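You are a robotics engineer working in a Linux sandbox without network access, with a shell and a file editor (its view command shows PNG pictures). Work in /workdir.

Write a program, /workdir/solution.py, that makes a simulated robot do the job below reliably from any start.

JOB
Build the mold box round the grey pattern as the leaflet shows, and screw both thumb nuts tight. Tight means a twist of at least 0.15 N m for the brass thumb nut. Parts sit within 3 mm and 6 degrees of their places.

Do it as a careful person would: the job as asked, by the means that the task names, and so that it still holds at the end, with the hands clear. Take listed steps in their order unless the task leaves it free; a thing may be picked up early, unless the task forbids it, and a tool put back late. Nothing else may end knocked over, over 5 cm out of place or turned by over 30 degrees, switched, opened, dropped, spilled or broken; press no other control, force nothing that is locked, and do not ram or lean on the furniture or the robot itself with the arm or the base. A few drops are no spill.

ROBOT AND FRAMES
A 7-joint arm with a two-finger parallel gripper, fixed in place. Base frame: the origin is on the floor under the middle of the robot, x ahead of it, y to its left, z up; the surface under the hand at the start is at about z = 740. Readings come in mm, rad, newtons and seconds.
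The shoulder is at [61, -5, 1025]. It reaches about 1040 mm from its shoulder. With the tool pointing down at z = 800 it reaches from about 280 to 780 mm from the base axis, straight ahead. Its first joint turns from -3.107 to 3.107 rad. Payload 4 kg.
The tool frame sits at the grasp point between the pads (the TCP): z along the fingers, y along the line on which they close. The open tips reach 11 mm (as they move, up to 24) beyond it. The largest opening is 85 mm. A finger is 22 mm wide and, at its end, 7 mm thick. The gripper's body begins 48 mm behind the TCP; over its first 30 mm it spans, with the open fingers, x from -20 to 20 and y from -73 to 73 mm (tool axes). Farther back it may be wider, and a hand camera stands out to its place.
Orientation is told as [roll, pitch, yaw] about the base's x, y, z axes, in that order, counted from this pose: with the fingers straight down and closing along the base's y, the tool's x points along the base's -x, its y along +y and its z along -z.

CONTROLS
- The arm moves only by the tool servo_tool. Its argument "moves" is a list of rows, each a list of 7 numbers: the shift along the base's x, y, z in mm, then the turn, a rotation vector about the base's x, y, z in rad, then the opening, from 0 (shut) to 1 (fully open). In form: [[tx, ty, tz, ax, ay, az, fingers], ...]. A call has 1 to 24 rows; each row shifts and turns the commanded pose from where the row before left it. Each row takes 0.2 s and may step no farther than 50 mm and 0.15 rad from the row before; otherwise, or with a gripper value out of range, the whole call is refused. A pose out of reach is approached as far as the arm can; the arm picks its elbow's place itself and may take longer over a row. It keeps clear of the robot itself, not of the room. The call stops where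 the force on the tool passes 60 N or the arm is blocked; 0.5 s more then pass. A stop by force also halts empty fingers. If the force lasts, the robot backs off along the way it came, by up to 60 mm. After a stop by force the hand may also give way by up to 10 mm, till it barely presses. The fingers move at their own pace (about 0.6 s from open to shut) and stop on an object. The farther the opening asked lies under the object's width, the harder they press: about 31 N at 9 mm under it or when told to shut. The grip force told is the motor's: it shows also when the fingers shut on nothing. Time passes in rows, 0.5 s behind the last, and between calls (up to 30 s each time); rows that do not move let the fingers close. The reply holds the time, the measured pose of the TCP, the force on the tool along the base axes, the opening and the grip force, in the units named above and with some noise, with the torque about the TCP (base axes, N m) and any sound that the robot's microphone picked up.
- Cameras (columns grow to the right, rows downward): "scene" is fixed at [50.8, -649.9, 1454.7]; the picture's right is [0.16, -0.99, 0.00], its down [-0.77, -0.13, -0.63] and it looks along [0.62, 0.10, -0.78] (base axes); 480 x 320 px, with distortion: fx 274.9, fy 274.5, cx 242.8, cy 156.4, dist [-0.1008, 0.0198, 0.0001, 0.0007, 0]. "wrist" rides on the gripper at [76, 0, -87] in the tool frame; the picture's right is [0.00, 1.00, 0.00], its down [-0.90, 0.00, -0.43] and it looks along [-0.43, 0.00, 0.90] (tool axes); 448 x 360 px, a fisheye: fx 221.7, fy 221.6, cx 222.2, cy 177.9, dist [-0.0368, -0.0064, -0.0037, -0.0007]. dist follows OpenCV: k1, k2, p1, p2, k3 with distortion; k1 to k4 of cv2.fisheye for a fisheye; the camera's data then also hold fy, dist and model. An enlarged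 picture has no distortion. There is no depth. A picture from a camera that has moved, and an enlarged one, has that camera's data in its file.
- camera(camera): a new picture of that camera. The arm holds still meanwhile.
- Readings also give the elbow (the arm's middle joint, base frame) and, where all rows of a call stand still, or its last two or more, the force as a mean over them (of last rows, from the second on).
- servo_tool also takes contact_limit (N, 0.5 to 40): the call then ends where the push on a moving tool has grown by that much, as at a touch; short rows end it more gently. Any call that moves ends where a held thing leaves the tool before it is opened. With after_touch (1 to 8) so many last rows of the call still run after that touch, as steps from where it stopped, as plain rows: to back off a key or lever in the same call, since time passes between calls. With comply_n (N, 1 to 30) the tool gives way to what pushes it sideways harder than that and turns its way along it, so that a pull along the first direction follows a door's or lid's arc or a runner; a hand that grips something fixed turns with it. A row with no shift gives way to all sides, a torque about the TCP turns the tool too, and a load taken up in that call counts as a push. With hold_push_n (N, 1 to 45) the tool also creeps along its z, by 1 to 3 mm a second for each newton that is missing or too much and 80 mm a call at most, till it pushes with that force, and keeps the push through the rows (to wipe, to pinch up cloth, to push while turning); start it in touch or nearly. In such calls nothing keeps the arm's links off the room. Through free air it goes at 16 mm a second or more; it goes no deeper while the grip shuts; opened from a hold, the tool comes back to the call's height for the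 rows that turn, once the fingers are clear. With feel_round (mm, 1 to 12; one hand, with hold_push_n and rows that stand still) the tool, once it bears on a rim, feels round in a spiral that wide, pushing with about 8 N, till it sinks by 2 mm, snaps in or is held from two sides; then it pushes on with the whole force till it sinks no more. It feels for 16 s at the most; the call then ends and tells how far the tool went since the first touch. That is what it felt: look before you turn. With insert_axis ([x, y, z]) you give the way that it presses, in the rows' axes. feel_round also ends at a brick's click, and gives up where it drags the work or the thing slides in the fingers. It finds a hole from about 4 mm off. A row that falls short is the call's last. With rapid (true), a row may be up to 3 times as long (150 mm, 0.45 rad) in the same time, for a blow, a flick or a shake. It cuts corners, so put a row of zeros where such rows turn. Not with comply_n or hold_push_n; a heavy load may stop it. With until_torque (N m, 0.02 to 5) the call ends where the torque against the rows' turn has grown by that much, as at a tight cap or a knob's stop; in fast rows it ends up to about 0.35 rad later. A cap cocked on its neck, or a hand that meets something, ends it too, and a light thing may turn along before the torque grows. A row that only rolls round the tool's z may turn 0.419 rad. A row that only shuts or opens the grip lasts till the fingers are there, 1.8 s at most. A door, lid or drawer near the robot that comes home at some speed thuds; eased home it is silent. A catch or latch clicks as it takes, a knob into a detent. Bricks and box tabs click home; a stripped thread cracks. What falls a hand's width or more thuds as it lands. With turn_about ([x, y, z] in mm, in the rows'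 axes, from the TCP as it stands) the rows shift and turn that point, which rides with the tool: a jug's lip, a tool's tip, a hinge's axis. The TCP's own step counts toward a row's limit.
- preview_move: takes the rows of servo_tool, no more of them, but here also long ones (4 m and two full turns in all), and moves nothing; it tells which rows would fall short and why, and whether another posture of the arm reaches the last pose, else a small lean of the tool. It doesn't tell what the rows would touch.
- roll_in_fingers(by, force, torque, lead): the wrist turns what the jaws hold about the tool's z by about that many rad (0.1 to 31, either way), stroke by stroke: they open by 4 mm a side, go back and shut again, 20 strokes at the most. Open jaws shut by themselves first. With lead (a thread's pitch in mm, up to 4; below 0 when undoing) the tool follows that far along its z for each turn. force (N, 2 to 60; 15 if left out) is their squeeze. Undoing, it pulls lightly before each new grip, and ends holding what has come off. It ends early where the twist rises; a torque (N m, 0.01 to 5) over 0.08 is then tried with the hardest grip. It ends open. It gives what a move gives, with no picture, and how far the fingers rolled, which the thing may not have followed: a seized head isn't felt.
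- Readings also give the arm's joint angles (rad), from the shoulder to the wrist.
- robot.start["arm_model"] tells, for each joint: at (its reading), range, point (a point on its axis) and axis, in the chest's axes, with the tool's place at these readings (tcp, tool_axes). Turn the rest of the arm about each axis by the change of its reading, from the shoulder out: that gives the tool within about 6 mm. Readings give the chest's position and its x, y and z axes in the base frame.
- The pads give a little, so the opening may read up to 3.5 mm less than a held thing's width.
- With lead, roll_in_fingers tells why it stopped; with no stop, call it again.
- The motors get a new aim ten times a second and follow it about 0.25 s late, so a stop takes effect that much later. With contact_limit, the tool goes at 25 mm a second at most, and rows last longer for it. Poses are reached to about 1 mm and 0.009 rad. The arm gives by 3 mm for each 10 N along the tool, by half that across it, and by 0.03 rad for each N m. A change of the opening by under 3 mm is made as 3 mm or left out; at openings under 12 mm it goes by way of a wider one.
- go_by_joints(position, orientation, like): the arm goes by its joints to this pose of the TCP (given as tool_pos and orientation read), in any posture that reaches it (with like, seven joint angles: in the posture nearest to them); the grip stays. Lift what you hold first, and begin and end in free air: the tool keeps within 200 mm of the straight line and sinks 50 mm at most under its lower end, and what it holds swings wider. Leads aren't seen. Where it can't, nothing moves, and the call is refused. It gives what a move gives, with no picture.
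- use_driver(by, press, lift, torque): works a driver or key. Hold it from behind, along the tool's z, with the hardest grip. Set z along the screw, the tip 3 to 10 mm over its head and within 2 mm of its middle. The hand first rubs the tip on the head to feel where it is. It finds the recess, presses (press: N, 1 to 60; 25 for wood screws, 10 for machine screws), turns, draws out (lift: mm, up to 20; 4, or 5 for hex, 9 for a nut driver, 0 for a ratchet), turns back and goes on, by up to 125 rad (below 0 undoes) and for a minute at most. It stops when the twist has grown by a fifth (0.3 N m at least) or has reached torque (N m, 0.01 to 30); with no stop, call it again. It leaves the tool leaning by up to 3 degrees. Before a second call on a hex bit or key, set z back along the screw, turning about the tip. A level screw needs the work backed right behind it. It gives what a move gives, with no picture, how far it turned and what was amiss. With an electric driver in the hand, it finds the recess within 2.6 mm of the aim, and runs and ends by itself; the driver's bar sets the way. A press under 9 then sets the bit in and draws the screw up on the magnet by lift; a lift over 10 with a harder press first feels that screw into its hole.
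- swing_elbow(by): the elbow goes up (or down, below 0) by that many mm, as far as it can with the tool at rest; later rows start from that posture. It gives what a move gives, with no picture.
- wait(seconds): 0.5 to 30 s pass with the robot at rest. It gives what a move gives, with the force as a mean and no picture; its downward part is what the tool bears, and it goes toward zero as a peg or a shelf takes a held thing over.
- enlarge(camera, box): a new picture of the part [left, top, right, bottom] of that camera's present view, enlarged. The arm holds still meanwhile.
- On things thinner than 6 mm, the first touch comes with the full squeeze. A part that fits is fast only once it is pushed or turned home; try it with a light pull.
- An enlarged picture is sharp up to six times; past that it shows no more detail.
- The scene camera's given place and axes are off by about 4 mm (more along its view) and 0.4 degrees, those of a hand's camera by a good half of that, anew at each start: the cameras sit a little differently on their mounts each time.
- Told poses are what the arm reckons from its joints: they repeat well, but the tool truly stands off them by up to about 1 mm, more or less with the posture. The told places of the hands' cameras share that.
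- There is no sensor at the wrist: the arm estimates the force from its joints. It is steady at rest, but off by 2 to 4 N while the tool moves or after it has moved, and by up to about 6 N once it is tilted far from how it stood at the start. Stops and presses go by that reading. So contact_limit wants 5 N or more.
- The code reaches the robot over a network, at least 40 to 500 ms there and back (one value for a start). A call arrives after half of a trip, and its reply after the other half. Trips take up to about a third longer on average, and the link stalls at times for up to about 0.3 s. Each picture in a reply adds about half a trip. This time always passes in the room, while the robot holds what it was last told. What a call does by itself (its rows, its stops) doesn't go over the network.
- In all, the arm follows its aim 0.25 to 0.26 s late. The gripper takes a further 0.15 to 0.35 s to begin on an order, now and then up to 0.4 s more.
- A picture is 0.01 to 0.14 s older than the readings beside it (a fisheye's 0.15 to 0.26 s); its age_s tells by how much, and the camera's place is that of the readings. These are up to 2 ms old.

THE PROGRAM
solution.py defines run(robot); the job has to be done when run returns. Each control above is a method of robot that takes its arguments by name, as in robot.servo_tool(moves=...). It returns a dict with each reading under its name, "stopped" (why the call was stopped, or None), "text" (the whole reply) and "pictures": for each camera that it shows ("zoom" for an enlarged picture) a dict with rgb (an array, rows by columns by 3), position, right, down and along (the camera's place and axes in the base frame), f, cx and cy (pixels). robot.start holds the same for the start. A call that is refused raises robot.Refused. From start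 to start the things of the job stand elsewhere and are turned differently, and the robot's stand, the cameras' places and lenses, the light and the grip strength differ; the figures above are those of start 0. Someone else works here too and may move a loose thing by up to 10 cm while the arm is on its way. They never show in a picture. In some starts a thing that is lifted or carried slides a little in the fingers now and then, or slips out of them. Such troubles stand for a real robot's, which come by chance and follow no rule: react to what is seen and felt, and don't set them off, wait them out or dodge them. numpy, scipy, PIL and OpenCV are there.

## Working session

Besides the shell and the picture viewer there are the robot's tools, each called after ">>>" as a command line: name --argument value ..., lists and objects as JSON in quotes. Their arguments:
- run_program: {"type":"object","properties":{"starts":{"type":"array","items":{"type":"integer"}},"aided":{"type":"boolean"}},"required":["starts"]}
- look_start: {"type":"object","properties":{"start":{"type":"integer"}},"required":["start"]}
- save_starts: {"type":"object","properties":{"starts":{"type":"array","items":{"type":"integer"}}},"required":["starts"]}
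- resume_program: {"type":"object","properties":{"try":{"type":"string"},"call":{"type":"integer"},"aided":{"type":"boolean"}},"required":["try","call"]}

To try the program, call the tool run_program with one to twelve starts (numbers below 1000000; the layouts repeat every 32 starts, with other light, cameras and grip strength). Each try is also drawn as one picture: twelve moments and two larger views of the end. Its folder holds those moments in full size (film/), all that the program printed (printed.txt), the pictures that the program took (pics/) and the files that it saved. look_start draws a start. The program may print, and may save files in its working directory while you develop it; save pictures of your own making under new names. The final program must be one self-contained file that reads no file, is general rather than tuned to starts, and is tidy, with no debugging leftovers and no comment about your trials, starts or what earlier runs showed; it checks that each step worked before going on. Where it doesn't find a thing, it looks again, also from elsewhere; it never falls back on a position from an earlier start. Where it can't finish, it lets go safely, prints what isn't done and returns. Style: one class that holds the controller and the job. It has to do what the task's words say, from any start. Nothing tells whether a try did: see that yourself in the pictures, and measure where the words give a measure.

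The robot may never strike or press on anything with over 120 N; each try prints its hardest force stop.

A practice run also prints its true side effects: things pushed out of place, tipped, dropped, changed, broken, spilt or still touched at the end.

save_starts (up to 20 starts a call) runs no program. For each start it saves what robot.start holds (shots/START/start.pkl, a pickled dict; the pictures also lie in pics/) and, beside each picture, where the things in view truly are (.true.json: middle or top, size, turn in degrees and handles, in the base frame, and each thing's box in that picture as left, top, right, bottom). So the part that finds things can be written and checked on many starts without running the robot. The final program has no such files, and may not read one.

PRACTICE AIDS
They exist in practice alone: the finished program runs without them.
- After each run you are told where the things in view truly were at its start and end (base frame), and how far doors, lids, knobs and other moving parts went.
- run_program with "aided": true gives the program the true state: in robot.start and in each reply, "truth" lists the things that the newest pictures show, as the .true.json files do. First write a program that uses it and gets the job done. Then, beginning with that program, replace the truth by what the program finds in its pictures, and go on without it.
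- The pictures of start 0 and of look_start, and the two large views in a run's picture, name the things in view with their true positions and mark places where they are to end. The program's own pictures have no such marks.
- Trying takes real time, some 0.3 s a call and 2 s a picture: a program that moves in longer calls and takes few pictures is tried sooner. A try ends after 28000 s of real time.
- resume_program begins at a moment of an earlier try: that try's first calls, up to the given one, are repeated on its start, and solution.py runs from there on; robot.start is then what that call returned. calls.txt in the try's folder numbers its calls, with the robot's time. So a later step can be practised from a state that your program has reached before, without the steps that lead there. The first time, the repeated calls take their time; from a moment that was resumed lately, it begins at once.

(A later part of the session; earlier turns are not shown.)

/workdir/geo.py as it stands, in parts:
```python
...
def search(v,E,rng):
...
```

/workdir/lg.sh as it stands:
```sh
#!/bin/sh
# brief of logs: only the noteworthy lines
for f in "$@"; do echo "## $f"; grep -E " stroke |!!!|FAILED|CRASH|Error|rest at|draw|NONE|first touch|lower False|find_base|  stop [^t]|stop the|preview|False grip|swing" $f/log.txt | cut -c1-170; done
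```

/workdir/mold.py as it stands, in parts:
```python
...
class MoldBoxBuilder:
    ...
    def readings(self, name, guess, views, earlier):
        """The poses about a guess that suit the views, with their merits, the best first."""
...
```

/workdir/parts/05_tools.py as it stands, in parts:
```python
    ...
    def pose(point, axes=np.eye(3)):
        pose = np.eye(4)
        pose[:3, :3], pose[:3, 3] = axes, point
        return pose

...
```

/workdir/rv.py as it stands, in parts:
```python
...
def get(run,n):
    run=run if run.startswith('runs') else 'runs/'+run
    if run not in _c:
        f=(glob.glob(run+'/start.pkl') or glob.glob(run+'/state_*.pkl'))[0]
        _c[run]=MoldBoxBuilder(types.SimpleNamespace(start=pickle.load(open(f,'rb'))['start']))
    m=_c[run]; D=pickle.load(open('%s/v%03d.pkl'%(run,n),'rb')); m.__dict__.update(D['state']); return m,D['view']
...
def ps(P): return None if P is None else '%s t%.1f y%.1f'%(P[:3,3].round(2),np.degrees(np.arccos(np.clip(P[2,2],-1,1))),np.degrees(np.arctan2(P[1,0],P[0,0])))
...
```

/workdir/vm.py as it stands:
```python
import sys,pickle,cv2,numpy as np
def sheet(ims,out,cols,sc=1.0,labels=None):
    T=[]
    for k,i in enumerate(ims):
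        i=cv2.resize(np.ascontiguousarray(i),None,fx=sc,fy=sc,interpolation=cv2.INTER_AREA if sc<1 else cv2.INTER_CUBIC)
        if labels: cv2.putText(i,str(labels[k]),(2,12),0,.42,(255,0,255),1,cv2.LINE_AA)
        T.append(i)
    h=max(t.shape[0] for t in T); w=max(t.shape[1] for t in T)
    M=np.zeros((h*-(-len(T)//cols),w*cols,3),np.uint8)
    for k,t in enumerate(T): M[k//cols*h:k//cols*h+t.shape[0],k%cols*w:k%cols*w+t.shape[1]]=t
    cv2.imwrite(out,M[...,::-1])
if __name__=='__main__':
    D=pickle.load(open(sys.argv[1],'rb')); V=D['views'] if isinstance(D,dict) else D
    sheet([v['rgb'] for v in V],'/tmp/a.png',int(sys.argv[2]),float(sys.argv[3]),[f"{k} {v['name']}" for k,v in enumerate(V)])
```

>>> run_program --starts '[128,129,131,132,133,135,136,137,140,141,142,143]'

```text
start 128: the program ran to its end; ended at 1119 s after 404 calls; force stops 0; side effects: none; picture: runs/027_start128/film.png
truly, at the start (base frame, mm): grooved mold base middle [465.0, -508.0, 789.0], turned -135.0 degrees; grey hexagon pattern middle [397.0, -379.0, 757.0], turned 124.0 degrees; blue mold wall middle [600.0, -373.0, 771.0], turned -135.0 degrees; orange mold wall middle [373.0, -635.0, 771.0], turned -45.0 degrees; blue mold wall middle [646.0, -419.0, 771.0], turned -135.0 degrees; orange mold wall middle [330.0, -679.0, 771.0], turned -45.0 degrees; black clamp bar middle [518.0, -605.0, 754.0], turned -135.0 degrees; white pouring cone middle [468.0, -354.0, 767.0], turned -112.0 degrees; brass thumb nut middle [403.0, -260.0, 747.0], turned -98.0 degrees; brass thumb nut middle [309.0, -441.0, 747.0], turned 58.0 degrees
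truly, at the end (base frame, mm): grooved mold base middle [465.0, -508.0, 789.0], turned -135.0 degrees; grey hexagon pattern middle [465.0, -508.0, 769.0], turned 46.0 degrees; blue mold wall middle [439.0, -481.0, 783.0], turned 45.0 degrees; orange mold wall middle [437.0, -537.0, 783.0], turned -45.0 degrees; blue mold wall middle [493.0, -535.0, 783.0], turned 45.0 degrees; orange mold wall middle [495.0, -479.0, 783.0], turned -45.0 degrees; black clamp bar middle [466.0, -508.0, 810.0], turned -135.0 degrees; white pouring cone middle [466.0, -508.0, 821.0], turned -127.0 degrees; brass thumb nut middle [414.0, -559.0, 822.0], turned -133.0 degrees; brass thumb nut middle [516.0, -457.0, 822.0], turned 48.0 degrees; brown project board middle [487.0, -529.0, 750.0], turned -135.0 degrees; leaflet middle [679.0, -721.0, 873.0], turned -135.0 degrees
truly, parts that move: brown kit box inner wall turns from 90 (shut) to 0 (open) degrees: -0 at the start, -0 to -0 on the way, -0 at the end
The mold box is built and both nuts are tight.

start 129: the program ran to its end; ended at 1087 s after 385 calls; force stops 0; side effects: none; picture: runs/027_start129/film.png
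truly, at the start (base frame, mm): grooved mold base middle [438.0, -452.0, 789.0], turned 66.0 degrees; grey hexagon pattern middle [571.0, -269.0, 757.0], turned 55.0 degrees; blue mold wall middle [600.0, -303.0, 771.0], turned -135.0 degrees; orange mold wall middle [373.0, -564.0, 771.0], turned -45.0 degrees; blue mold wall middle [646.0, -349.0, 771.0], turned -135.0 degrees; orange mold wall middle [330.0, -608.0, 771.0], turned -45.0 degrees; black clamp bar middle [340.0, -682.0, 754.0], turned 146.0 degrees; white pouring cone middle [256.0, -400.0, 758.0], turned -121.0 degrees; brass thumb nut middle [310.0, -252.0, 747.0], turned 103.0 degrees; brass thumb nut middle [625.0, -231.0, 756.0], turned 35.0 degrees
truly, at the end (base frame, mm): grooved mold base middle [437.0, -452.0, 789.0], turned 66.0 degrees; grey hexagon pattern middle [438.0, -452.0, 769.0], turned 66.0 degrees; blue mold wall middle [403.0, -437.0, 783.0], turned 66.0 degrees; orange mold wall middle [421.0, -490.0, 783.0], turned -24.0 degrees; blue mold wall middle [472.0, -468.0, 783.0], turned 66.0 degrees; orange mold wall middle [454.0, -414.0, 783.0], turned -24.0 degrees; black clamp bar middle [437.0, -452.0, 810.0], turned 66.0 degrees; white pouring cone middle [438.0, -452.0, 821.0], turned -130.0 degrees; brass thumb nut middle [408.0, -518.0, 822.0], turned 96.0 degrees; brass thumb nut middle [467.0, -386.0, 822.0], turned 13.0 degrees; brown project board middle [487.0, -458.0, 750.0], turned -135.0 degrees; leaflet middle [680.0, -660.0, 873.0], turned -135.0 degrees
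truly, parts that move: brown kit box inner wall turns from 90 (shut) to 0 (open) degrees: -0 at the start, -0 to -0 on the way, -0 at the end
The mold box is built and both nuts are tight.

start 131: the program ran to its end; ended at 1033 s after 414 calls; force stops 0; side effects: none; picture: runs/027_start131/film.png
truly, at the start (base frame, mm): grooved mold base middle [20.0, -638.0, 789.0], turned -180.0 degrees; grey hexagon pattern middle [-79.0, -420.0, 748.0], turned -38.0 degrees; blue mold wall middle [210.0, -638.0, 771.0], turned -180.0 degrees; orange mold wall middle [-135.0, -663.0, 771.0], turned -90.0 degrees; blue mold wall middle [210.0, -703.0, 771.0], turned -180.0 degrees; orange mold wall middle [-197.0, -663.0, 771.0], turned -90.0 degrees; black clamp bar middle [61.0, -796.0, 754.0], turned -175.0 degrees; white pouring cone middle [-16.0, -529.0, 767.0], turned 50.0 degrees; brass thumb nut middle [265.0, -552.0, 756.0], turned 74.0 degrees; brass thumb nut middle [177.0, -504.0, 756.0], turned 6.0 degrees; brown project board middle [20.0, -668.0, 750.0], turned -180.0 degrees
truly, at the end (base frame, mm): grooved mold base middle [20.0, -638.0, 789.0], turned 180.0 degrees; grey hexagon pattern middle [21.0, -639.0, 769.0], turned 0.0 degrees; blue mold wall middle [20.0, -600.0, 783.0], turned 0.0 degrees; orange mold wall middle [61.0, -638.0, 783.0], turned -90.0 degrees; blue mold wall middle [20.0, -676.0, 783.0], turned 0.0 degrees; orange mold wall middle [-20.0, -638.0, 783.0], turned -90.0 degrees; black clamp bar middle [20.0, -639.0, 810.0], turned 0.0 degrees; white pouring cone middle [20.0, -638.0, 821.0], turned 52.0 degrees; brass thumb nut middle [92.0, -638.0, 822.0], turned 63.0 degrees; brass thumb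 nut middle [-52.0, -638.0, 822.0], turned -22.0 degrees; brown project board middle [20.0, -668.0, 750.0], turned -180.0 degrees; leaflet middle [-3.0, -944.0, 873.0], turned -179.0 degrees
truly, parts that move: brown kit box inner wall turns from 90 (shut) to 0 (open) degrees: -0 at the start, -0 to -0 on the way, -0 at the end
The mold box is built and both nuts are tight.

start 132: the program ran to its end; ended at 1060 s after 390 calls; force stops 0; side effects: none; picture: runs/027_start132/film.png
truly, at the start (base frame, mm): grooved mold base middle [70.0, -638.0, 789.0], turned -180.0 degrees; grey hexagon pattern middle [277.0, -513.0, 757.0], turned 103.0 degrees; blue mold wall middle [260.0, -638.0, 771.0], turned -180.0 degrees; orange mold wall middle [-85.0, -663.0, 771.0], turned -90.0 degrees; blue mold wall middle [260.0, -703.0, 771.0], turned -180.0 degrees; orange mold wall middle [-147.0, -663.0, 771.0], turned -90.0 degrees; black clamp bar middle [99.0, -776.0, 754.0], turned -160.0 degrees; white pouring cone middle [-22.0, -427.0, 758.0], turned -120.0 degrees; brass thumb nut middle [89.0, -431.0, 747.0], turned 41.0 degrees; brass thumb nut middle [-142.0, -548.0, 756.0], turned -122.0 degrees; brown project board middle [70.0, -668.0, 750.0], turned -180.0 degrees
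truly, at the end (base frame, mm): grooved mold base middle [71.0, -638.0, 789.0], turned -180.0 degrees; grey hexagon pattern middle [71.0, -639.0, 769.0], turned 180.0 degrees; blue mold wall middle [70.0, -600.0, 783.0], turned 180.0 degrees; orange mold wall middle [30.0, -638.0, 783.0], turned -90.0 degrees; blue mold wall middle [71.0, -676.0, 783.0], turned -180.0 degrees; orange mold wall middle [111.0, -638.0, 783.0], turned -90.0 degrees; black clamp bar middle [70.0, -638.0, 810.0], turned -180.0 degrees; white pouring cone middle [71.0, -639.0, 821.0], turned -121.0 degrees; brass thumb nut middle [143.0, -638.0, 822.0], turned 27.0 degrees; brass thumb nut middle [-1.0, -638.0, 822.0], turned -103.0 degrees; brown project board middle [70.0, -668.0, 750.0], turned -180.0 degrees; leaflet middle [59.0, -947.0, 873.0], turned -178.0 degrees
truly, parts that move: brown kit box inner wall turns from 90 (shut) to 0 (open) degrees: -0 at the start, -0 to -0 on the way, -0 at the end; brown kit box wall top turns from 90 (shut) to 0 (open) degrees: -0 at the start, -0 to -0 on the way, -0 at the end
The mold box is built and both nuts are tight.

start 133: the program ran to its end; ended at 1004 s after 379 calls; force stops 0; side effects: none; picture: runs/027_start133/film.png
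truly, at the start (base frame, mm): grooved mold base middle [395.0, -508.0, 789.0], turned -135.0 degrees; grey hexagon pattern middle [170.0, -471.0, 748.0], turned -140.0 degrees; blue mold wall middle [529.0, -373.0, 771.0], turned -135.0 degrees; orange mold wall middle [303.0, -635.0, 771.0], turned -45.0 degrees; blue mold wall middle [575.0, -419.0, 771.0], turned -135.0 degrees; orange mold wall middle [259.0, -679.0, 771.0], turned -45.0 degrees; black clamp bar middle [436.0, -641.0, 754.0], turned 36.0 degrees; white pouring cone middle [281.0, -359.0, 758.0], turned 160.0 degrees; brass thumb nut middle [477.0, -289.0, 756.0], turned 168.0 degrees; brass thumb nut middle [416.0, -221.0, 747.0], turned 25.0 degrees
truly, at the end (base frame, mm): grooved mold base middle [395.0, -508.0, 789.0], turned -135.0 degrees; grey hexagon pattern middle [395.0, -508.0, 769.0], turned -136.0 degrees; blue mold wall middle [368.0, -481.0, 783.0], turned 45.0 degrees; orange mold wall middle [365.0, -537.0, 783.0], turned -45.0 degrees; blue mold wall middle [421.0, -535.0, 783.0], turned 45.0 degrees; orange mold wall middle [424.0, -480.0, 783.0], turned -45.0 degrees; black clamp bar middle [395.0, -508.0, 810.0], turned 44.0 degrees; white pouring cone middle [395.0, -508.0, 821.0], turned 146.0 degrees; brass thumb nut middle [343.0, -559.0, 822.0], turned 140.0 degrees; brass thumb nut middle [446.0, -458.0, 822.0], turned 15.0 degrees; brown project board middle [416.0, -529.0, 750.0], turned -135.0 degrees; leaflet middle [617.0, -718.0, 873.0], turned -135.0 degrees
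truly, parts that move: brown kit box inner wall turns from 90 (shut) to 0 (open) degrees: -0 at the start, -0 to -0 on the way, -0 at the end; brown kit box left front ear turns from 90 (shut) to 0 (open) degrees: -0 at the start, -0 to -0 on the way, -0 at the end
The mold box is built and both nuts are tight.

start 135: the program ran to its end; ended at 1007 s after 398 calls; force stops 0; side effects: none; picture: runs/027_start135/film.png
truly, at the start (base frame, mm): grooved mold base middle [395.0, -508.0, 789.0], turned -135.0 degrees; grey hexagon pattern middle [236.0, -375.0, 748.0], turned 71.0 degrees; blue mold wall middle [529.0, -373.0, 771.0], turned -135.0 degrees; orange mold wall middle [303.0, -635.0, 771.0], turned -45.0 degrees; blue mold wall middle [575.0, -419.0, 771.0], turned -135.0 degrees; orange mold wall middle [259.0, -679.0, 771.0], turned -45.0 degrees; black clamp bar middle [479.0, -578.0, 754.0], turned 32.0 degrees; white pouring cone middle [360.0, -312.0, 752.0], turned -56.0 degrees; brass thumb nut middle [448.0, -390.0, 756.0], turned 34.0 degrees; brass thumb nut middle [135.0, -561.0, 749.0], turned 55.0 degrees; brown project board middle [416.0, -529.0, 750.0], turned -135.0 degrees
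truly, at the end (base frame, mm): grooved mold base middle [395.0, -508.0, 789.0], turned -135.0 degrees; grey hexagon pattern middle [395.0, -508.0, 769.0], turned 45.0 degrees; blue mold wall middle [368.0, -481.0, 783.0], turned 45.0 degrees; orange mold wall middle [366.0, -537.0, 783.0], turned -45.0 degrees; blue mold wall middle [422.0, -535.0, 783.0], turned 45.0 degrees; orange mold wall middle [424.0, -480.0, 783.0], turned -45.0 degrees; black clamp bar middle [395.0, -508.0, 810.0], turned -135.0 degrees; white pouring cone middle [395.0, -508.0, 821.0], turned -123.0 degrees; brass thumb nut middle [446.0, -457.0, 822.0], turned 77.0 degrees; brass thumb nut middle [344.0, -559.0, 822.0], turned 119.0 degrees; brown project board middle [416.0, -529.0, 750.0], turned -135.0 degrees; leaflet middle [586.0, -756.0, 873.0], turned -135.0 degrees
truly, parts that move: brown kit box inner wall turns from 90 (shut) to 0 (open) degrees: -0 at the start, -0 to -0 on the way, -0 at the end; brown kit box left front ear turns from 90 (shut) to 0 (open) degrees: -0 at the start, -0 to -0 on the way, -0 at the end
The mold box is built and both nuts are tight.

start 136: the program ran to its end; ended at 1078 s after 411 calls; force stops 0; side effects: none; picture: runs/027_start136/film.png
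truly, at the start (base frame, mm): grooved mold base middle [430.0, -472.0, 789.0], turned -135.0 degrees; grey hexagon pattern middle [431.0, -288.0, 757.0], turned 57.0 degrees; blue mold wall middle [564.0, -338.0, 771.0], turned -135.0 degrees; orange mold wall middle [338.0, -600.0, 771.0], turned -45.0 degrees; blue mold wall middle [610.0, -384.0, 771.0], turned -135.0 degrees; orange mold wall middle [294.0, -643.0, 771.0], turned -45.0 degrees; black clamp bar middle [515.0, -557.0, 754.0], turned -135.0 degrees; white pouring cone middle [184.0, -614.0, 767.0], turned 2.0 degrees; brass thumb nut middle [299.0, -426.0, 756.0], turned 94.0 degrees; brass thumb nut middle [175.0, -518.0, 754.0], turned -138.0 degrees; brown project board middle [451.0, -494.0, 750.0], turned -135.0 degrees
truly, at the end (base frame, mm): grooved mold base middle [430.0, -472.0, 789.0], turned -135.0 degrees; grey hexagon pattern middle [431.0, -473.0, 769.0], turned 45.0 degrees; blue mold wall middle [457.0, -499.0, 783.0], turned 45.0 degrees; orange mold wall middle [460.0, -444.0, 783.0], turned -45.0 degrees; blue mold wall middle [404.0, -445.0, 783.0], turned 45.0 degrees; orange mold wall middle [402.0, -501.0, 783.0], turned -45.0 degrees; black clamp bar middle [431.0, -472.0, 810.0], turned -135.0 degrees; white pouring cone middle [430.0, -472.0, 821.0], turned 17.0 degrees; brass thumb nut middle [481.0, -422.0, 822.0], turned 106.0 degrees; brass thumb nut middle [379.0, -523.0, 822.0], turned 53.0 degrees; brown project board middle [451.0, -494.0, 750.0], turned -135.0 degrees; leaflet middle [647.0, -695.0, 873.0], turned -134.0 degrees
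truly, parts that move: brown kit box inner wall turns from 90 (shut) to 0 (open) degrees: -0 at the start, -0 to -0 on the way, -0 at the end; brown kit box left side turns from 90 (shut) to 0 (open) degrees: 0 at the start, 0 to 0 on the way, 0 at the end; brown kit box back wall turns from 90 (shut) to 0 (open) degrees: -0 at the start, -0 to -0 on the way, -0 at the end; brown kit box wall top turns from 90 (shut) to 0 (open) degrees: -0 at the start, -0 to -0 on the way, -0 at the end; brown kit box front wall turns from 90 (shut) to 0 (open) degrees: -0 at the start, -0 to -0 on the way, -0 at the end
The mold box is built and both nuts are tight.

start 137: the program ran to its end; ended at 1066 s after 385 calls; force stops 0; side effects: none; picture: runs/027_start137/film.png
truly, at the start (base frame, mm): grooved mold base middle [465.0, -437.0, 789.0], turned -135.0 degrees; grey hexagon pattern middle [610.0, -216.0, 757.0], turned 33.0 degrees; blue mold wall middle [600.0, -303.0, 771.0], turned -135.0 degrees; orange mold wall middle [373.0, -564.0, 771.0], turned -45.0 degrees; blue mold wall middle [646.0, -349.0, 771.0], turned -135.0 degrees; orange mold wall middle [330.0, -608.0, 771.0], turned -45.0 degrees; black clamp bar middle [550.0, -522.0, 754.0], turned -135.0 degrees; white pouring cone middle [265.0, -434.0, 758.0], turned 146.0 degrees; brass thumb nut middle [293.0, -327.0, 747.0], turned -131.0 degrees; brass thumb nut middle [221.0, -502.0, 756.0], turned -140.0 degrees; brown project board middle [486.0, -458.0, 750.0], turned -135.0 degrees
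truly, at the end (base frame, mm): grooved mold base middle [466.0, -437.0, 789.0], turned -135.0 degrees; grey hexagon pattern middle [466.0, -438.0, 769.0], turned 45.0 degrees; blue mold wall middle [492.0, -464.0, 783.0], turned 45.0 degrees; orange mold wall middle [437.0, -466.0, 783.0], turned -45.0 degrees; blue mold wall middle [439.0, -410.0, 783.0], turned 45.0 degrees; orange mold wall middle [494.0, -408.0, 783.0], turned -45.0 degrees; black clamp bar middle [466.0, -437.0, 810.0], turned 45.0 degrees; white pouring cone middle [466.0, -438.0, 821.0], turned 146.0 degrees; brass thumb nut middle [516.0, -386.0, 822.0], turned -116.0 degrees; brass thumb nut middle [415.0, -488.0, 822.0], turned -141.0 degrees; brown project board middle [487.0, -458.0, 750.0], turned -135.0 degrees; leaflet middle [672.0, -666.0, 873.0], turned -135.0 degrees
truly, parts that move: brown kit box inner wall turns from 90 (shut) to 0 (open) degrees: -0 at the start, -0 to -0 on the way, -0 at the end
The mold box is built and both nuts are tight.

start 140: the program ran to its end; ended at 1054 s after 422 calls; force stops 0; side effects: none; picture: runs/027_start140/film.png
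truly, at the start (base frame, mm): grooved mold base middle [638.0, 120.0, 789.0], turned -90.0 degrees; grey hexagon pattern middle [441.0, 43.0, 748.0], turned -44.0 degrees; blue mold wall middle [638.0, 310.0, 771.0], turned -90.0 degrees; orange mold wall middle [663.0, -35.0, 771.0], turned 0.0 degrees; blue mold wall middle [703.0, 310.0, 771.0], turned -90.0 degrees; orange mold wall middle [663.0, -97.0, 771.0], turned 0.0 degrees; black clamp bar middle [792.0, 149.0, 754.0], turned 96.0 degrees; white pouring cone middle [531.0, 25.0, 767.0], turned -52.0 degrees; brass thumb nut middle [549.0, -70.0, 756.0], turned -21.0 degrees; brass thumb nut middle [451.0, -95.0, 747.0], turned -2.0 degrees; brown project board middle [668.0, 120.0, 750.0], turned -90.0 degrees
truly, at the end (base frame, mm): grooved mold base middle [638.0, 120.0, 789.0], turned -90.0 degrees; grey hexagon pattern middle [638.0, 120.0, 769.0], turned -90.0 degrees; blue mold wall middle [601.0, 120.0, 783.0], turned -90.0 degrees; orange mold wall middle [639.0, 161.0, 783.0], turned 0.0 degrees; blue mold wall middle [676.0, 120.0, 783.0], turned -90.0 degrees; orange mold wall middle [638.0, 79.0, 783.0], turned 0.0 degrees; black clamp bar middle [639.0, 121.0, 810.0], turned 90.0 degrees; white pouring cone middle [638.0, 120.0, 821.0], turned -22.0 degrees; brass thumb nut middle [638.0, 192.0, 822.0], turned -78.0 degrees; brass thumb nut middle [639.0, 48.0, 822.0], turned -17.0 degrees; brown project board middle [668.0, 120.0, 750.0], turned -90.0 degrees; leaflet middle [940.0, 120.0, 873.0], turned -90.0 degrees
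While trying to put in blue wall 1: the blue wall slipped out of the fingers.
The mold box is built and both nuts are tight.

start 141: the program ran to its end; ended at 1068 s after 407 calls; force stops 0; side effects: none; picture: runs/027_start141/film.png
truly, at the start (base frame, mm): grooved mold base middle [430.0, -472.0, 789.0], turned -135.0 degrees; grey hexagon pattern middle [500.0, -271.0, 757.0], turned -162.0 degrees; blue mold wall middle [564.0, -338.0, 771.0], turned -135.0 degrees; orange mold wall middle [338.0, -600.0, 771.0], turned -45.0 degrees; blue mold wall middle [610.0, -384.0, 771.0], turned -135.0 degrees; orange mold wall middle [294.0, -643.0, 771.0], turned -45.0 degrees; black clamp bar middle [468.0, -634.0, 754.0], turned -114.0 degrees; white pouring cone middle [218.0, -398.0, 758.0], turned 172.0 degrees; brass thumb nut middle [310.0, -291.0, 747.0], turned 33.0 degrees; brass thumb nut middle [282.0, -364.0, 747.0], turned 100.0 degrees
truly, at the end (base frame, mm): grooved mold base middle [427.0, -473.0, 789.0], turned -136.0 degrees; grey hexagon pattern middle [427.0, -473.0, 769.0], turned -137.0 degrees; blue mold wall middle [453.0, -500.0, 783.0], turned 44.0 degrees; orange mold wall middle [456.0, -444.0, 783.0], turned -46.0 degrees; blue mold wall middle [401.0, -445.0, 783.0], turned 44.0 degrees; orange mold wall middle [397.0, -501.0, 783.0], turned -46.0 degrees; black clamp bar middle [427.0, -473.0, 810.0], turned -136.0 degrees; white pouring cone middle [427.0, -473.0, 821.0], turned -173.0 degrees; brass thumb nut middle [479.0, -423.0, 822.0], turned 31.0 degrees; brass thumb nut middle [375.0, -522.0, 822.0], turned 84.0 degrees; brown project board middle [451.0, -494.0, 750.0], turned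 -135.0 degrees; leaflet middle [658.0, -677.0, 873.0], turned -135.0 degrees
truly, parts that move: brown kit box inner wall turns from 90 (shut) to 0 (open) degrees: -0 at the start, -0 to -0 on the way, -0 at the end; brown kit box left front ear turns from 90 (shut) to 0 (open) degrees: -0 at the start, -0 to -0 on the way, -0 at the end
While trying to put in nut 1: the fingers did not close on the nut.
The mold box is built and both nuts are tight.

start 142: the program ran to its end; ended at 1051 s after 406 calls; force stops 0; side effects: none; picture: runs/027_start142/film.png
truly, at the start (base frame, mm): grooved mold base middle [501.0, -472.0, 789.0], turned -135.0 degrees; grey hexagon pattern middle [283.0, -386.0, 748.0], turned -19.0 degrees; blue mold wall middle [635.0, -338.0, 771.0], turned -135.0 degrees; orange mold wall middle [409.0, -600.0, 771.0], turned -45.0 degrees; blue mold wall middle [681.0, -384.0, 771.0], turned -135.0 degrees; orange mold wall middle [365.0, -643.0, 771.0], turned -45.0 degrees; black clamp bar middle [491.0, -670.0, 754.0], turned -149.0 degrees; white pouring cone middle [240.0, -447.0, 758.0], turned 48.0 degrees; brass thumb nut middle [582.0, -267.0, 756.0], turned -98.0 degrees; brass thumb nut middle [514.0, -319.0, 756.0], turned -117.0 degrees
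truly, at the end (base frame, mm): grooved mold base middle [500.0, -472.0, 789.0], turned -135.0 degrees; grey hexagon pattern middle [501.0, -472.0, 769.0], turned 45.0 degrees; blue mold wall middle [474.0, -445.0, 783.0], turned 45.0 degrees; orange mold wall middle [530.0, -444.0, 783.0], turned -45.0 degrees; blue mold wall middle [527.0, -499.0, 783.0], turned 45.0 degrees; orange mold wall middle [472.0, -501.0, 783.0], turned -45.0 degrees; black clamp bar middle [501.0, -472.0, 810.0], turned -135.0 degrees; white pouring cone middle [501.0, -472.0, 821.0], turned 63.0 degrees; brass thumb nut middle [552.0, -421.0, 822.0], turned -113.0 degrees; brass thumb nut middle [449.0, -523.0, 822.0], turned -145.0 degrees; brown project board middle [522.0, -494.0, 750.0], turned -135.0 degrees; leaflet middle [726.0, -685.0, 873.0], turned -137.0 degrees
truly, parts that move: brown kit box inner wall turns from 90 (shut) to 0 (open) degrees: -0 at the start, -0 to -0 on the way, -0 at the end
The mold box is built and both nuts are tight.

start 143: the program ran to its end; ended at 1085 s after 392 calls; force stops 0; side effects: none; picture: runs/027_start143/film.png
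truly, at the start (base frame, mm): grooved mold base middle [468.0, -408.0, 789.0], turned -136.0 degrees; grey hexagon pattern middle [503.0, -196.0, 757.0], turned -121.0 degrees; blue mold wall middle [606.0, -277.0, 771.0], turned -136.0 degrees; orange mold wall middle [373.0, -532.0, 771.0], turned -46.0 degrees; blue mold wall middle [651.0, -324.0, 771.0], turned -136.0 degrees; orange mold wall middle [328.0, -575.0, 771.0], turned -46.0 degrees; black clamp bar middle [450.0, -613.0, 754.0], turned 48.0 degrees; white pouring cone middle [220.0, -534.0, 767.0], turned -136.0 degrees; brass thumb nut middle [291.0, -303.0, 747.0], turned -48.0 degrees; brass thumb nut middle [576.0, -254.0, 756.0], turned 110.0 degrees; brown project board middle [489.0, -429.0, 750.0], turned -136.0 degrees
truly, at the end (base frame, mm): grooved mold base middle [469.0, -407.0, 789.0], turned -137.0 degrees; grey hexagon pattern middle [469.0, -408.0, 769.0], turned -137.0 degrees; blue mold wall middle [443.0, -380.0, 783.0], turned -137.0 degrees; orange mold wall middle [439.0, -436.0, 783.0], turned -47.0 degrees; blue mold wall middle [495.0, -435.0, 783.0], turned -137.0 degrees; orange mold wall middle [499.0, -379.0, 783.0], turned -47.0 degrees; black clamp bar middle [469.0, -408.0, 810.0], turned -137.0 degrees; white pouring cone middle [469.0, -407.0, 821.0], turned -122.0 degrees; brass thumb nut middle [416.0, -457.0, 822.0], turned -67.0 degrees; brass thumb nut middle [521.0, -358.0, 822.0], turned 43.0 degrees; brown project board middle [489.0, -429.0, 750.0], turned -136.0 degrees; leaflet middle [746.0, -585.0, 873.0], turned -134.0 degrees
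truly, parts that move: brown kit box inner wall turns from 90 (shut) to 0 (open) degrees: -0 at the start, -0 to -0 on the way, -0 at the end
While trying to put in nut 1: the fingers did not close on the nut.
The mold box is built and both nuts are tight.
```

```bash
cd /workdir; for s in 141 143; do grep -B6 -A6 "did not close" runs/027_start$s/log.txt | cut -c1-170; echo; done; grep " base " runs/027_start141/log.txt | awk '{printf "%s:%s %s %s %s | ", $1,$5,$6,$7,$8}' | cut -c1-1500; echo; sh lg.sh runs/027_start1* | cut -c1-130 | grep -v find_base | head -60
```

```text
 234  428 === build bar 10:04:45
 237  430 base 75 [ 430.03 -472.72] 45.19 0.61 
 239  435 examine bar [74, 76] onbase [-0.2 -0.3 45.4] t1.8 y0.0 0.73  1s
 239  435 === build nut 10:04:51
 243  442 examine nut [77, 78] [ 281.6 -364.1  747.2] t0.0 y-0.7 0.87  1s
 243  442 plan 0.02 [ 281.6 -364.1  767.5] t180.0 y-75.7 roll 2.84 str -306 28 41 True grip [ 0.   0.  20.3] t180.0 y-75.0 0.2s
 249  455 !!! While trying to put in nut 1: the fingers did not close on the nut.
 249  455 recover
 251  458 === build nut 10:05:06
 253  460 examine FAILED nut 80 [ 282. -364.  747.] 0.01 0s
 259  469 examine nut [82, 83] [ 310.1 -291.4  747.2] t0.0 y1.2 0.86  1s
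 259  469 plan 0.00 [ 310.1 -291.4  767.5] t180.0 y-58.8 roll 2.98 str -348 28 41 True grip [ 0.  -0.  20.3] t180.0 y-60.0 0.0s
 265  479 picked w 27.9 [-0.3  0.  20.3] t179.6 y-59.9

 270  516 === build nut 10:05:59
 273  518 base 85 [ 467.87 -406.74] 43.57 0.69 
 275  523 examine nut [84, 86] onbase [-72.3  -0.1  63.8] t0.1 y-45.0 0.83  1s
 275  523 === build nut 10:06:05
 279  531 examine nut [87, 88] [ 575.9 -253.8  755.9] t0.0 y0.9 0.85  1s
 279  531 plan 0.00 [ 575.9 -253.8  776.2] t180.0 y-29.1 roll 3.09 str -157 28 41 True grip [-0.  -0.  20.3] t180.0 y-30.0 0.0s
 284  540 !!! While trying to put in nut 1: the fingers did not close on the nut.
 284  540 recover
 286  544 === build nut 10:06:20
 288  545 examine FAILED nut 90 [ 576. -254.  756.] 0.27 0s
 294  557 examine nut [92, 93] [ 657.7 -202.4  755.9] t0.0 y0.7 0.87  1s
 294  557 plan 0.01 [ 657.7 -202.4  776.2] t180.0 y15.7 roll 3.74 str -101 28 41 True grip [ 0.   0.  20.3] t180.0 y15.0 0.1s
 300  568 picked w 28.2 [-0.2  0.  20.9] t179.8 y15.1

40:[ 429.81 -473.03] 45.20 | 44:[ 429.8 -472.6] 45.17 | 58:[ 429.67 -472.92] 45.18 | 76:[ 430.39 -472.72] 45.20 | 80:[ 430.31 -472.51] 45.18 | 92:[ 429.87 -472.9 ] | 109:[ 429.79 -472.78] 45.20 | 113:[ 429.74 -472.55] 45.23 | 127:[ 429.91 -472.57] 45.18 | 132:[ 429.48 -472.76] 45.17 | 148:[ 429.69 -472.88] 45.12 | 152:[ 429.71 -472.66] 45.17 | 163:[ 430.06 -472.81] 45.19 | 179:[ 429.64 -472.57] 45.22 | 183:[ 429.55 -472.47] 45.21 | 198:[ 430. -472.66] 45.19 | 203:[ 429.66 -472.68] 45.22 | 219:[ 429.85 -472.61] 45.21 | 223:[ 430.28 -472.76] 45.20 | 237:[ 430.03 -472.72] 45.19 | 269:[ 429.73 -473.01] 45.17 | 273:[ 429.73 -472.9 ] | 287:[ 429.82 -473.4 ] | 303:[ 429.48 -472.66] 45.29 | 307:[ 429.74 -472.61] 45.29 | 324:[ 427.16 -473.5 ] | 329:[ 427.26 -472.76] 44.03 |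 333:[ 427.42 -473.37] 43.96 | 348:[ 427.11 -473.06] 44.03 | 352:[ 427.16 -472.6 ] | 369:[ 426.71 -472.74] 43.83 | 385:[ 426.84 -473.06] 43.83 | 389:[ 426.72 -472.89] 43.83 | 403:[ 426.57 -473.01] 43.82 | 

## runs/027_start128
 212  420 plan 3.95 [ 528.2 -590.9  776.1] t174.6 y-134.7 roll 1.69 str -8 24 37 False grip [18.   0.  22.8] t174.6 y-180.0 0.2s
 220  437 rest at [ 357.8 -466.4  753.7] t0.0 y45.4 0.8s
 404 1119 !!! The mold box is built and both nuts are tight.
## runs/027_start129
 385 1087 !!! The mold box is built and both nuts are tight.
## runs/027_start131
 210  360 plan NONE [  61.3 -795.7  754.2] t0.0 y4.9
 210  360 draw_out bar
 210  360 stroke 4.279364990323701 [  57.9 -755.9  754.2] t0.0 y4.9 [-3.41 39.85  0.  ] [  63.8 -818.6  776.2] t161.7 y-84.9 (45, 
 215  372 drawn to [  57.9 -755.9  754.2] t0.0 y4.9
 219  379 plan 3.65 [  57.1 -752.7  776.6] t174.6 y-174.6 roll 1.67 str -9 24 37 False grip [ 0.   0.  22.6] t174.6 y-180.0 0.0s
 227  391 rest at [ 117.1 -534.5  754.2] t0.0 y-17.1 1.2s
 414 1033 !!! The mold box is built and both nuts are tight.
## runs/027_start132
 204  386 plan 4.13 [  99.2 -772.   777. ] t170.8 y-160.3 roll 1.87 str -9 24 37 False grip [ 0.   0.  23.6] t170.8 y-179.8 0.2s
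 213  404 rest at [  79.6 -535.9  753.8] t0.0 y-2.8 1.0s
 390 1060 !!! The mold box is built and both nuts are tight.
## runs/027_start133
 379 1004 !!! The mold box is built and both nuts are tight.
## runs/027_start135
 398 1007 !!! The mold box is built and both nuts are tight.
## runs/027_start136
 283  510 examine FAILED nut 89 [ 801. -244.  753.] 0.41 2s
 291  525 examine FAILED nut 93 [ 841. -206.  750.] 0.33 2s
 297  536 examine FAILED nut 96 [ 795. -252.  750.] 0.50 2s
 411 1078 !!! The mold box is built and both nuts are tight.
## runs/027_start137
 385 1066 !!! The mold box is built and both nuts are tight.
## runs/027_start140
  68  139   stop in row 5: the held thing left the tool; the commande [702.0, 306.7, 901.2] [0.7, 0.0, 1.1]
  68  141 !!! While trying to put in blue wall 1: the blue wall slipped out of the fingers.
  79  159 plan 3.80 [710.2 308.3 799. ] t174.9 y90.1 roll 4.31 str -11 5 18 False grip [-1.  -2.3 28.1] t169.7 y0.6 0.1s
 115  222 plan 3.78 [710.1 308.5 799.1] t175.0 y90.1 roll 4.31 str -10 5 18 False grip [-1.  -2.2 28.1] t170.0 y0.5 0.1s
 121  234 rest at [665.2 310.2 771. ] t0.0 y90.1 0.6s
 422 1054 !!! The mold box is built and both nuts are tight.
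## runs/027_start141
 249  455 !!! While trying to put in nut 1: the fingers did not close on the nut.
 253  460 examine FAILED nut 80 [ 282. -364.  747.] 0.01 0s
 318  552   <servo_tool> ['the tool went since the first touch: [-3.9, 1.6, -1.0]', 'stopped in row 2: it sank and bears again, or
 407 1068 !!! The mold box is built and both nuts are tight.
## runs/027_start142
 204  357 plan NONE [ 492.  -669.4  754.6] t0.0 y30.3
 204  357 draw_out bar
 204  357 stroke 4.805260141371163 [ 481.1 -657.2  754.6] t0.0 y53.0 [-20.18  34.53   0.  ] [ 553.6 -658.8  778.2] t160.7 y-60.1 (
 209  369 drawn to [ 481.1 -657.2  754.6] t0.0 y53.0
 213  376 plan 4.05 [ 487.3 -631.6  778. ] t172.8 y-135.7 roll 1.75 str -9 24 37 False grip [18.  0. 24.] t172.8 y-179.9 0.0s
 221  388 rest at [ 315.8 -666.5  754.6] t0.0 y134.3 0.8s
 406 1051 !!! The mold box is built and both nuts are tight.
## runs/027_start143
 284  540 !!! While trying to put in nut 1: the fingers did not close on the nut.
 288  545 examine FAILED nut 90 [ 576. -254.  756.] 0.27 0s
 392 1085 !!! The mold box is built and both nuts are tight.
```

```bash
cd /workdir; grep "survey" runs/027_start136/log.txt | cut -c1-520; awk '$1>=270 && $1<=325' runs/027_start136/log.txt | cut -c1-170; awk '$1>=303 && $1<=326' runs/027_start141/log.txt | cut -c1-190;  OMP_NUM_THREADS=1 python rv.py 027_start136 4 0.7 87r 89r 90r 92r 93r 94r 95r 96r
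```

```text
  26   47 survey {'pattern': [[429, -288], [0, -323]], 'blue wall': [[610, -384], [564, -338]], 'orange wall': [[338, -599], [295, -644]], 'bar': [[515, -557]], 'nut': [[299, -427], [801, -244], [175, -518]], 'cone': [[184, -613], [808, -237], [166, -514]]}
 270  488 lower True nut [-0.19  0.52 -0.3 ]
 272  491 === build nut 10:06:15
 275  493 base 85 [ 429.78 -471.93] 44.93 0.67 
 277  498 examine nut [84, 86] onbase [72.3  0.  63.8] t0.2 y-15.1 0.83  1s
 277  498 === build nut 10:06:21
 283  510 examine FAILED nut 89 [ 801. -244.  753.] 0.41 2s
 291  525 examine FAILED nut 93 [ 841. -206.  750.] 0.33 2s
 297  536 examine FAILED nut 96 [ 795. -252.  750.] 0.50 2s
 301  545 examine nut [97, 98] [ 174.6 -517.6  754.2] t90.0 y42.3 0.74  1s
 303  545 plan 1.30 [ 163.8 -508.9  767.2] t125.4 y-60.3 roll 4.04 str -372 28 41 True grip [-2.5 -0.  18.9] t144.0 y-65.0 0.4s
 309  558 picked w 27.6 [-4.3 -0.  18.1] t144.4 y-64.5
 312  565 grip 100 [-4.48  0.03 18.18] ax [-584.    1.] 0.80 
 313  565 base 101 [ 430.23 -471.81] 44.96 0.76 
 316  570 grip 102 [-4.41  0.08 18.15] ax [-586.   -0.] 0.79 
 317  570 base 103 [ 430.22 -471.73] 44.93 0.77 
 323  579 align 3 [-0.02  0.04 -0.19] 5.6 mrad roll 2.09 str -44
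 324  579   stop touch [368.9, -533.1, 841.1] [0.4, -0.3, 0.5]
 324  582 lower True nut [-0.42 -0.36 -0.19]
 303  534 base 96 [ 429.48 -472.66] 45.29 0.84 
 306  539 grip 97 [-0.9   0.06 18.5 ] ax [8. 6.] 0.87 
 307  539 base 98 [ 429.74 -472.61] 45.29 0.87 
 315  550 align 4 [ 0.08 -0.35  0.13] 1.7 mrad roll 3.12 str -107
 316  550   stop touch [379.4, -524.8, 854.2] [0.0, 0.4, -0.1]
 317  552 grip 99 [-1.21  0.07 18.89] ax [10.  7.] 0.89 
 318  552   <servo_tool> ['the tool went since the first touch: [-3.9, 1.6, -1.0]', 'stopped in row 2: it sank and bears again, or is held from two sides; the commanded pose is now the measu
 319  573 lower True nut [-4.17  1.94 -1.76]
 321  576 === build nut 10:07:44
 324  578 base 101 [ 427.16 -473.5 ] 43.97 0.65 
 326  582 examine nut [100, 102] onbase [72.5  0.2 63.8] t0.2 y-30.0 0.87  1s
 326  582 === build nut 10:07:49
```

View /tmp/a.png

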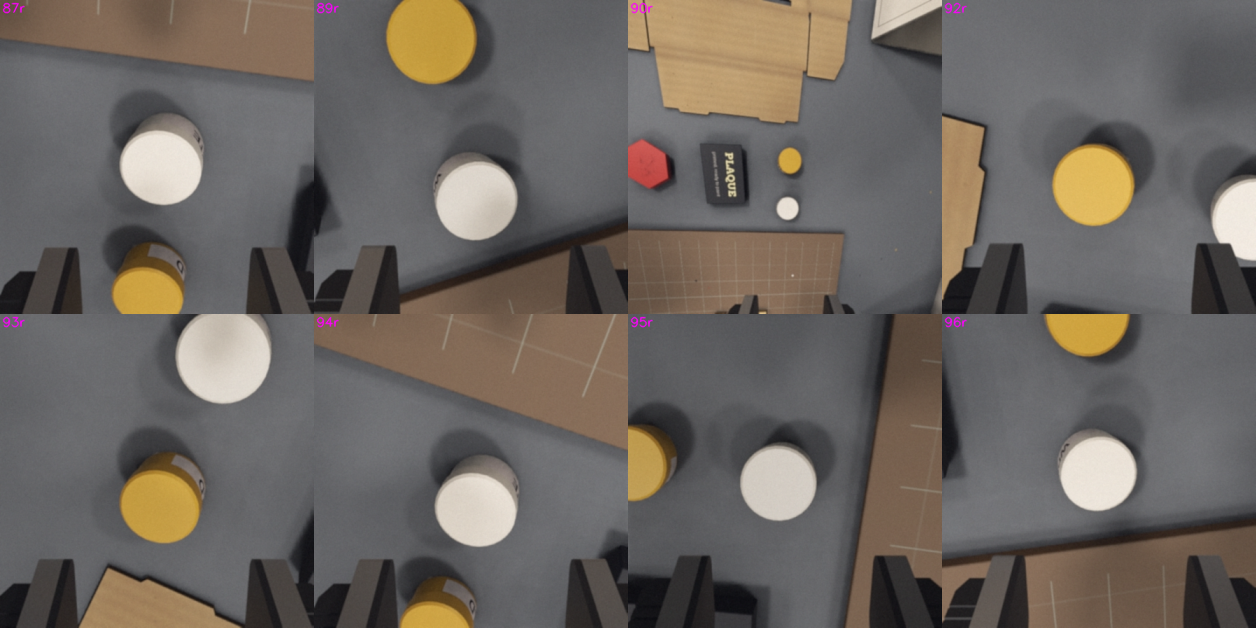

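```bash
cd /workdir; python - <<'E'
import re,glob,collections,numpy as np
D=collections.defaultdict(list)
for f in glob.glob('runs/02[2-7]_*/log.txt')+glob.glob('runs/018_*/log.txt'):
    for l in open(f):
        m=re.search(r'examine (pattern|blue wall|orange wall|bar|nut|cone) \[.*?\] (onbase )?\[.*?\] t([\d.]+) y\S+ ([\d.]+)',l)
        if m: D[m[1],bool(m[2])].append((float(m[4]),f.split('/')[1],l.split()[0],m[3]))
for k,v in sorted(D.items()):
    v.sort(); print(k,len(v),np.percentile([a[0] for a in v],[5,50]),v[:4])
E
cat > t32.py <<'E'
from rv import *
R='027_start136'
for n in ('nut','cone','pattern'):
  for ids,c in (((87,89),[801,-244,753]),((92,93),[841,-206,750]),((94,95),[801,-244,753]),((94,96),[801,-244,753])):
    vs=[get(R,i)[1] for i in ids]; m=get(R,ids[1])[0]
    g=m.pose(c); f=[]; out=[]
    for nv in (1,2):
        f=m.readings(n,g,vs[:nv],f)
        if not f: break
        g=f[0][0]; out.append((ps(g),round(float(f[0][1]),2)))
    print(n,ids,out)
E
OMP_NUM_THREADS=1 python t32.py
```

```text
('bar', False) 64 [0.7  0.78] [(0.64, '022_start68', '312', '0.0'), (0.67, '025_start77', '471', '0.0'), (0.68, '025_start99', '387', '0.0'), (0.7, '022_start68', '293', '0.0')]
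('bar', True) 42 [0.591 0.7  ] [(0.54, '025_start99', '418', '3.0'), (0.57, '025_start102', '576', '0.5'), (0.59, '025_start102', '917', '0.3'), (0.61, '018_start3', '312', '1.7')]
('blue wall', False) 195 [0.65 0.74] [(0.55, '025_start77', '171', '90.3'), (0.6, '025_start106', '144', '90.0'), (0.61, '022_start76', '100', '89.8'), (0.62, '023_start76', '5', '89.8')]
('blue wall', True) 126 [0.7  0.76] [(0.65, '025_start99', '179', '0.3'), (0.66, '025_start99', '201', '0.2'), (0.68, '025_start77', '249', '0.3'), (0.69, '018_start3', '136', '0.2')]
('cone', False) 37 [0.658 0.74 ] [(0.52, '025_start99', '541', '0.0'), (0.61, '027_start128', '372', '0.0'), (0.67, '027_start143', '365', '0.0'), (0.68, '022_start69', '402', '0.0')]
('cone', True) 33 [0.76 0.9 ] [(0.68, '025_start99', '571', '0.8'), (0.7, '022_start68', '509', '0.0'), (0.8, '025_start77', '639', '0.2'), (0.81, '025_start98', '666', '0.1')]
('nut', False) 98 [0.6555 0.84  ] [(0.61, '025_start106', '652', '180.0'), (0.61, '025_start106', '665', '180.0'), (0.61, '025_start106', '691', '180.0'), (0.62, '025_start106', '678', '180.0')]
('nut', True) 185 [0.548 0.85 ] [(0.4, '025_start102', '2815', '98.7'), (0.43, '025_start102', '1576', '159.1'), (0.44, '025_start102', '2989', '155.8'), (0.46, '025_start102', '3019', '98.4')]
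('orange wall', False) 108 [0.63 0.75] [(0.59, '025_start107', '216', '90.2'), (0.59, '025_start77', '364', '94.8'), (0.6, '022_start64', '244', '89.9'), (0.6, '025_start107', '178', '89.8')]
('orange wall', True) 115 [0.78 0.85] [(0.7, '025_start99', '351', '0.1'), (0.75, '025_start99', '356', '0.2'), (0.75, '027_start128', '208', '0.1'), (0.78, '018_start11', '205', '0.4')]
('pattern', False) 47 [0.646 0.77 ] [(0.61, '018_start3', '28', '1.0'), (0.63, '025_start99', '52', '1.0'), (0.64, '022_start69', '30', '0.0'), (0.66, '022_start64', '47', '11.7')]
('pattern', True) 47 [0.74 0.77] [(0.73, '022_start69', '56', '1.0'), (0.73, '027_start143', '59', '0.4'), (0.74, '018_start15', '57', '1.3'), (0.74, '018_start47', '57', '0.9')]
nut (87, 89) [('[ 798.26 -244.36  751.29] t151.2 y-4.9', 0.39), ('[ 793.81 -248.41  761.96] t169.3 y1.4', 0.33)]
nut (92, 93) [('[ 837.21 -204.49  757.73] t14.3 y0.3', 0.61), ('[ 836.97 -204.68  754.38] t7.7 y-0.2', 0.46)]
nut (94, 95) [('[ 799.02 -244.57  748.28] t8.4 y-0.2', 0.34), ('[ 794.69 -247.31  759.17] t170.1 y0.3', 0.38)]
nut (94, 96) [('[ 799.02 -244.57  748.28] t8.4 y-0.2', 0.34), ('[ 794.07 -248.88  759.57] t17.5 y-1.7', 0.37)]
cone (87, 89) [('[ 796.47 -257.67  755.63] t37.6 y5.4', 0.29), ('[ 802.   -255.34  754.78] t46.0 y4.3', 0.24)]
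cone (92, 93) [('[ 845.35 -200.26  755.02] t38.6 y-7.4', 0.24), ('[ 844.18 -201.53  755.99] t35.1 y-7.4', 0.19)]
cone (94, 95) [('[ 801.91 -254.74  755.  ] t44.0 y1.5', 0.29), ('[ 795.26 -237.36  759.35] t48.7 y-1.1', 0.21)]
cone (94, 96) [('[ 801.91 -254.74  755.  ] t44.0 y1.5', 0.29), ('[ 802.45 -252.86  754.51] t44.9 y-0.8', 0.22)]
pattern (87, 89) [('[ 780.83 -251.26  757.18] t17.2 y11.0', 0.26), ('[ 804.03 -255.36  756.45] t11.1 y18.6', 0.15)]
pattern (92, 93) [('[ 833.53 -196.96  748.62] t2.6 y16.9', 0.25), ('[ 833.73 -196.74  755.89] t0.7 y16.5', 0.18)]
pattern (94, 95) [('[ 782.73 -253.08  756.76] t22.5 y10.2', 0.26), ('[ 800.15 -240.14  752.74] t7.6 y-3.9', 0.16)]
pattern (94, 96) [('[ 782.73 -253.08  756.76] t22.5 y10.2', 0.26), ('[ 785.89 -244.94  751.63] t12.7 y27.7', 0.15)]
```

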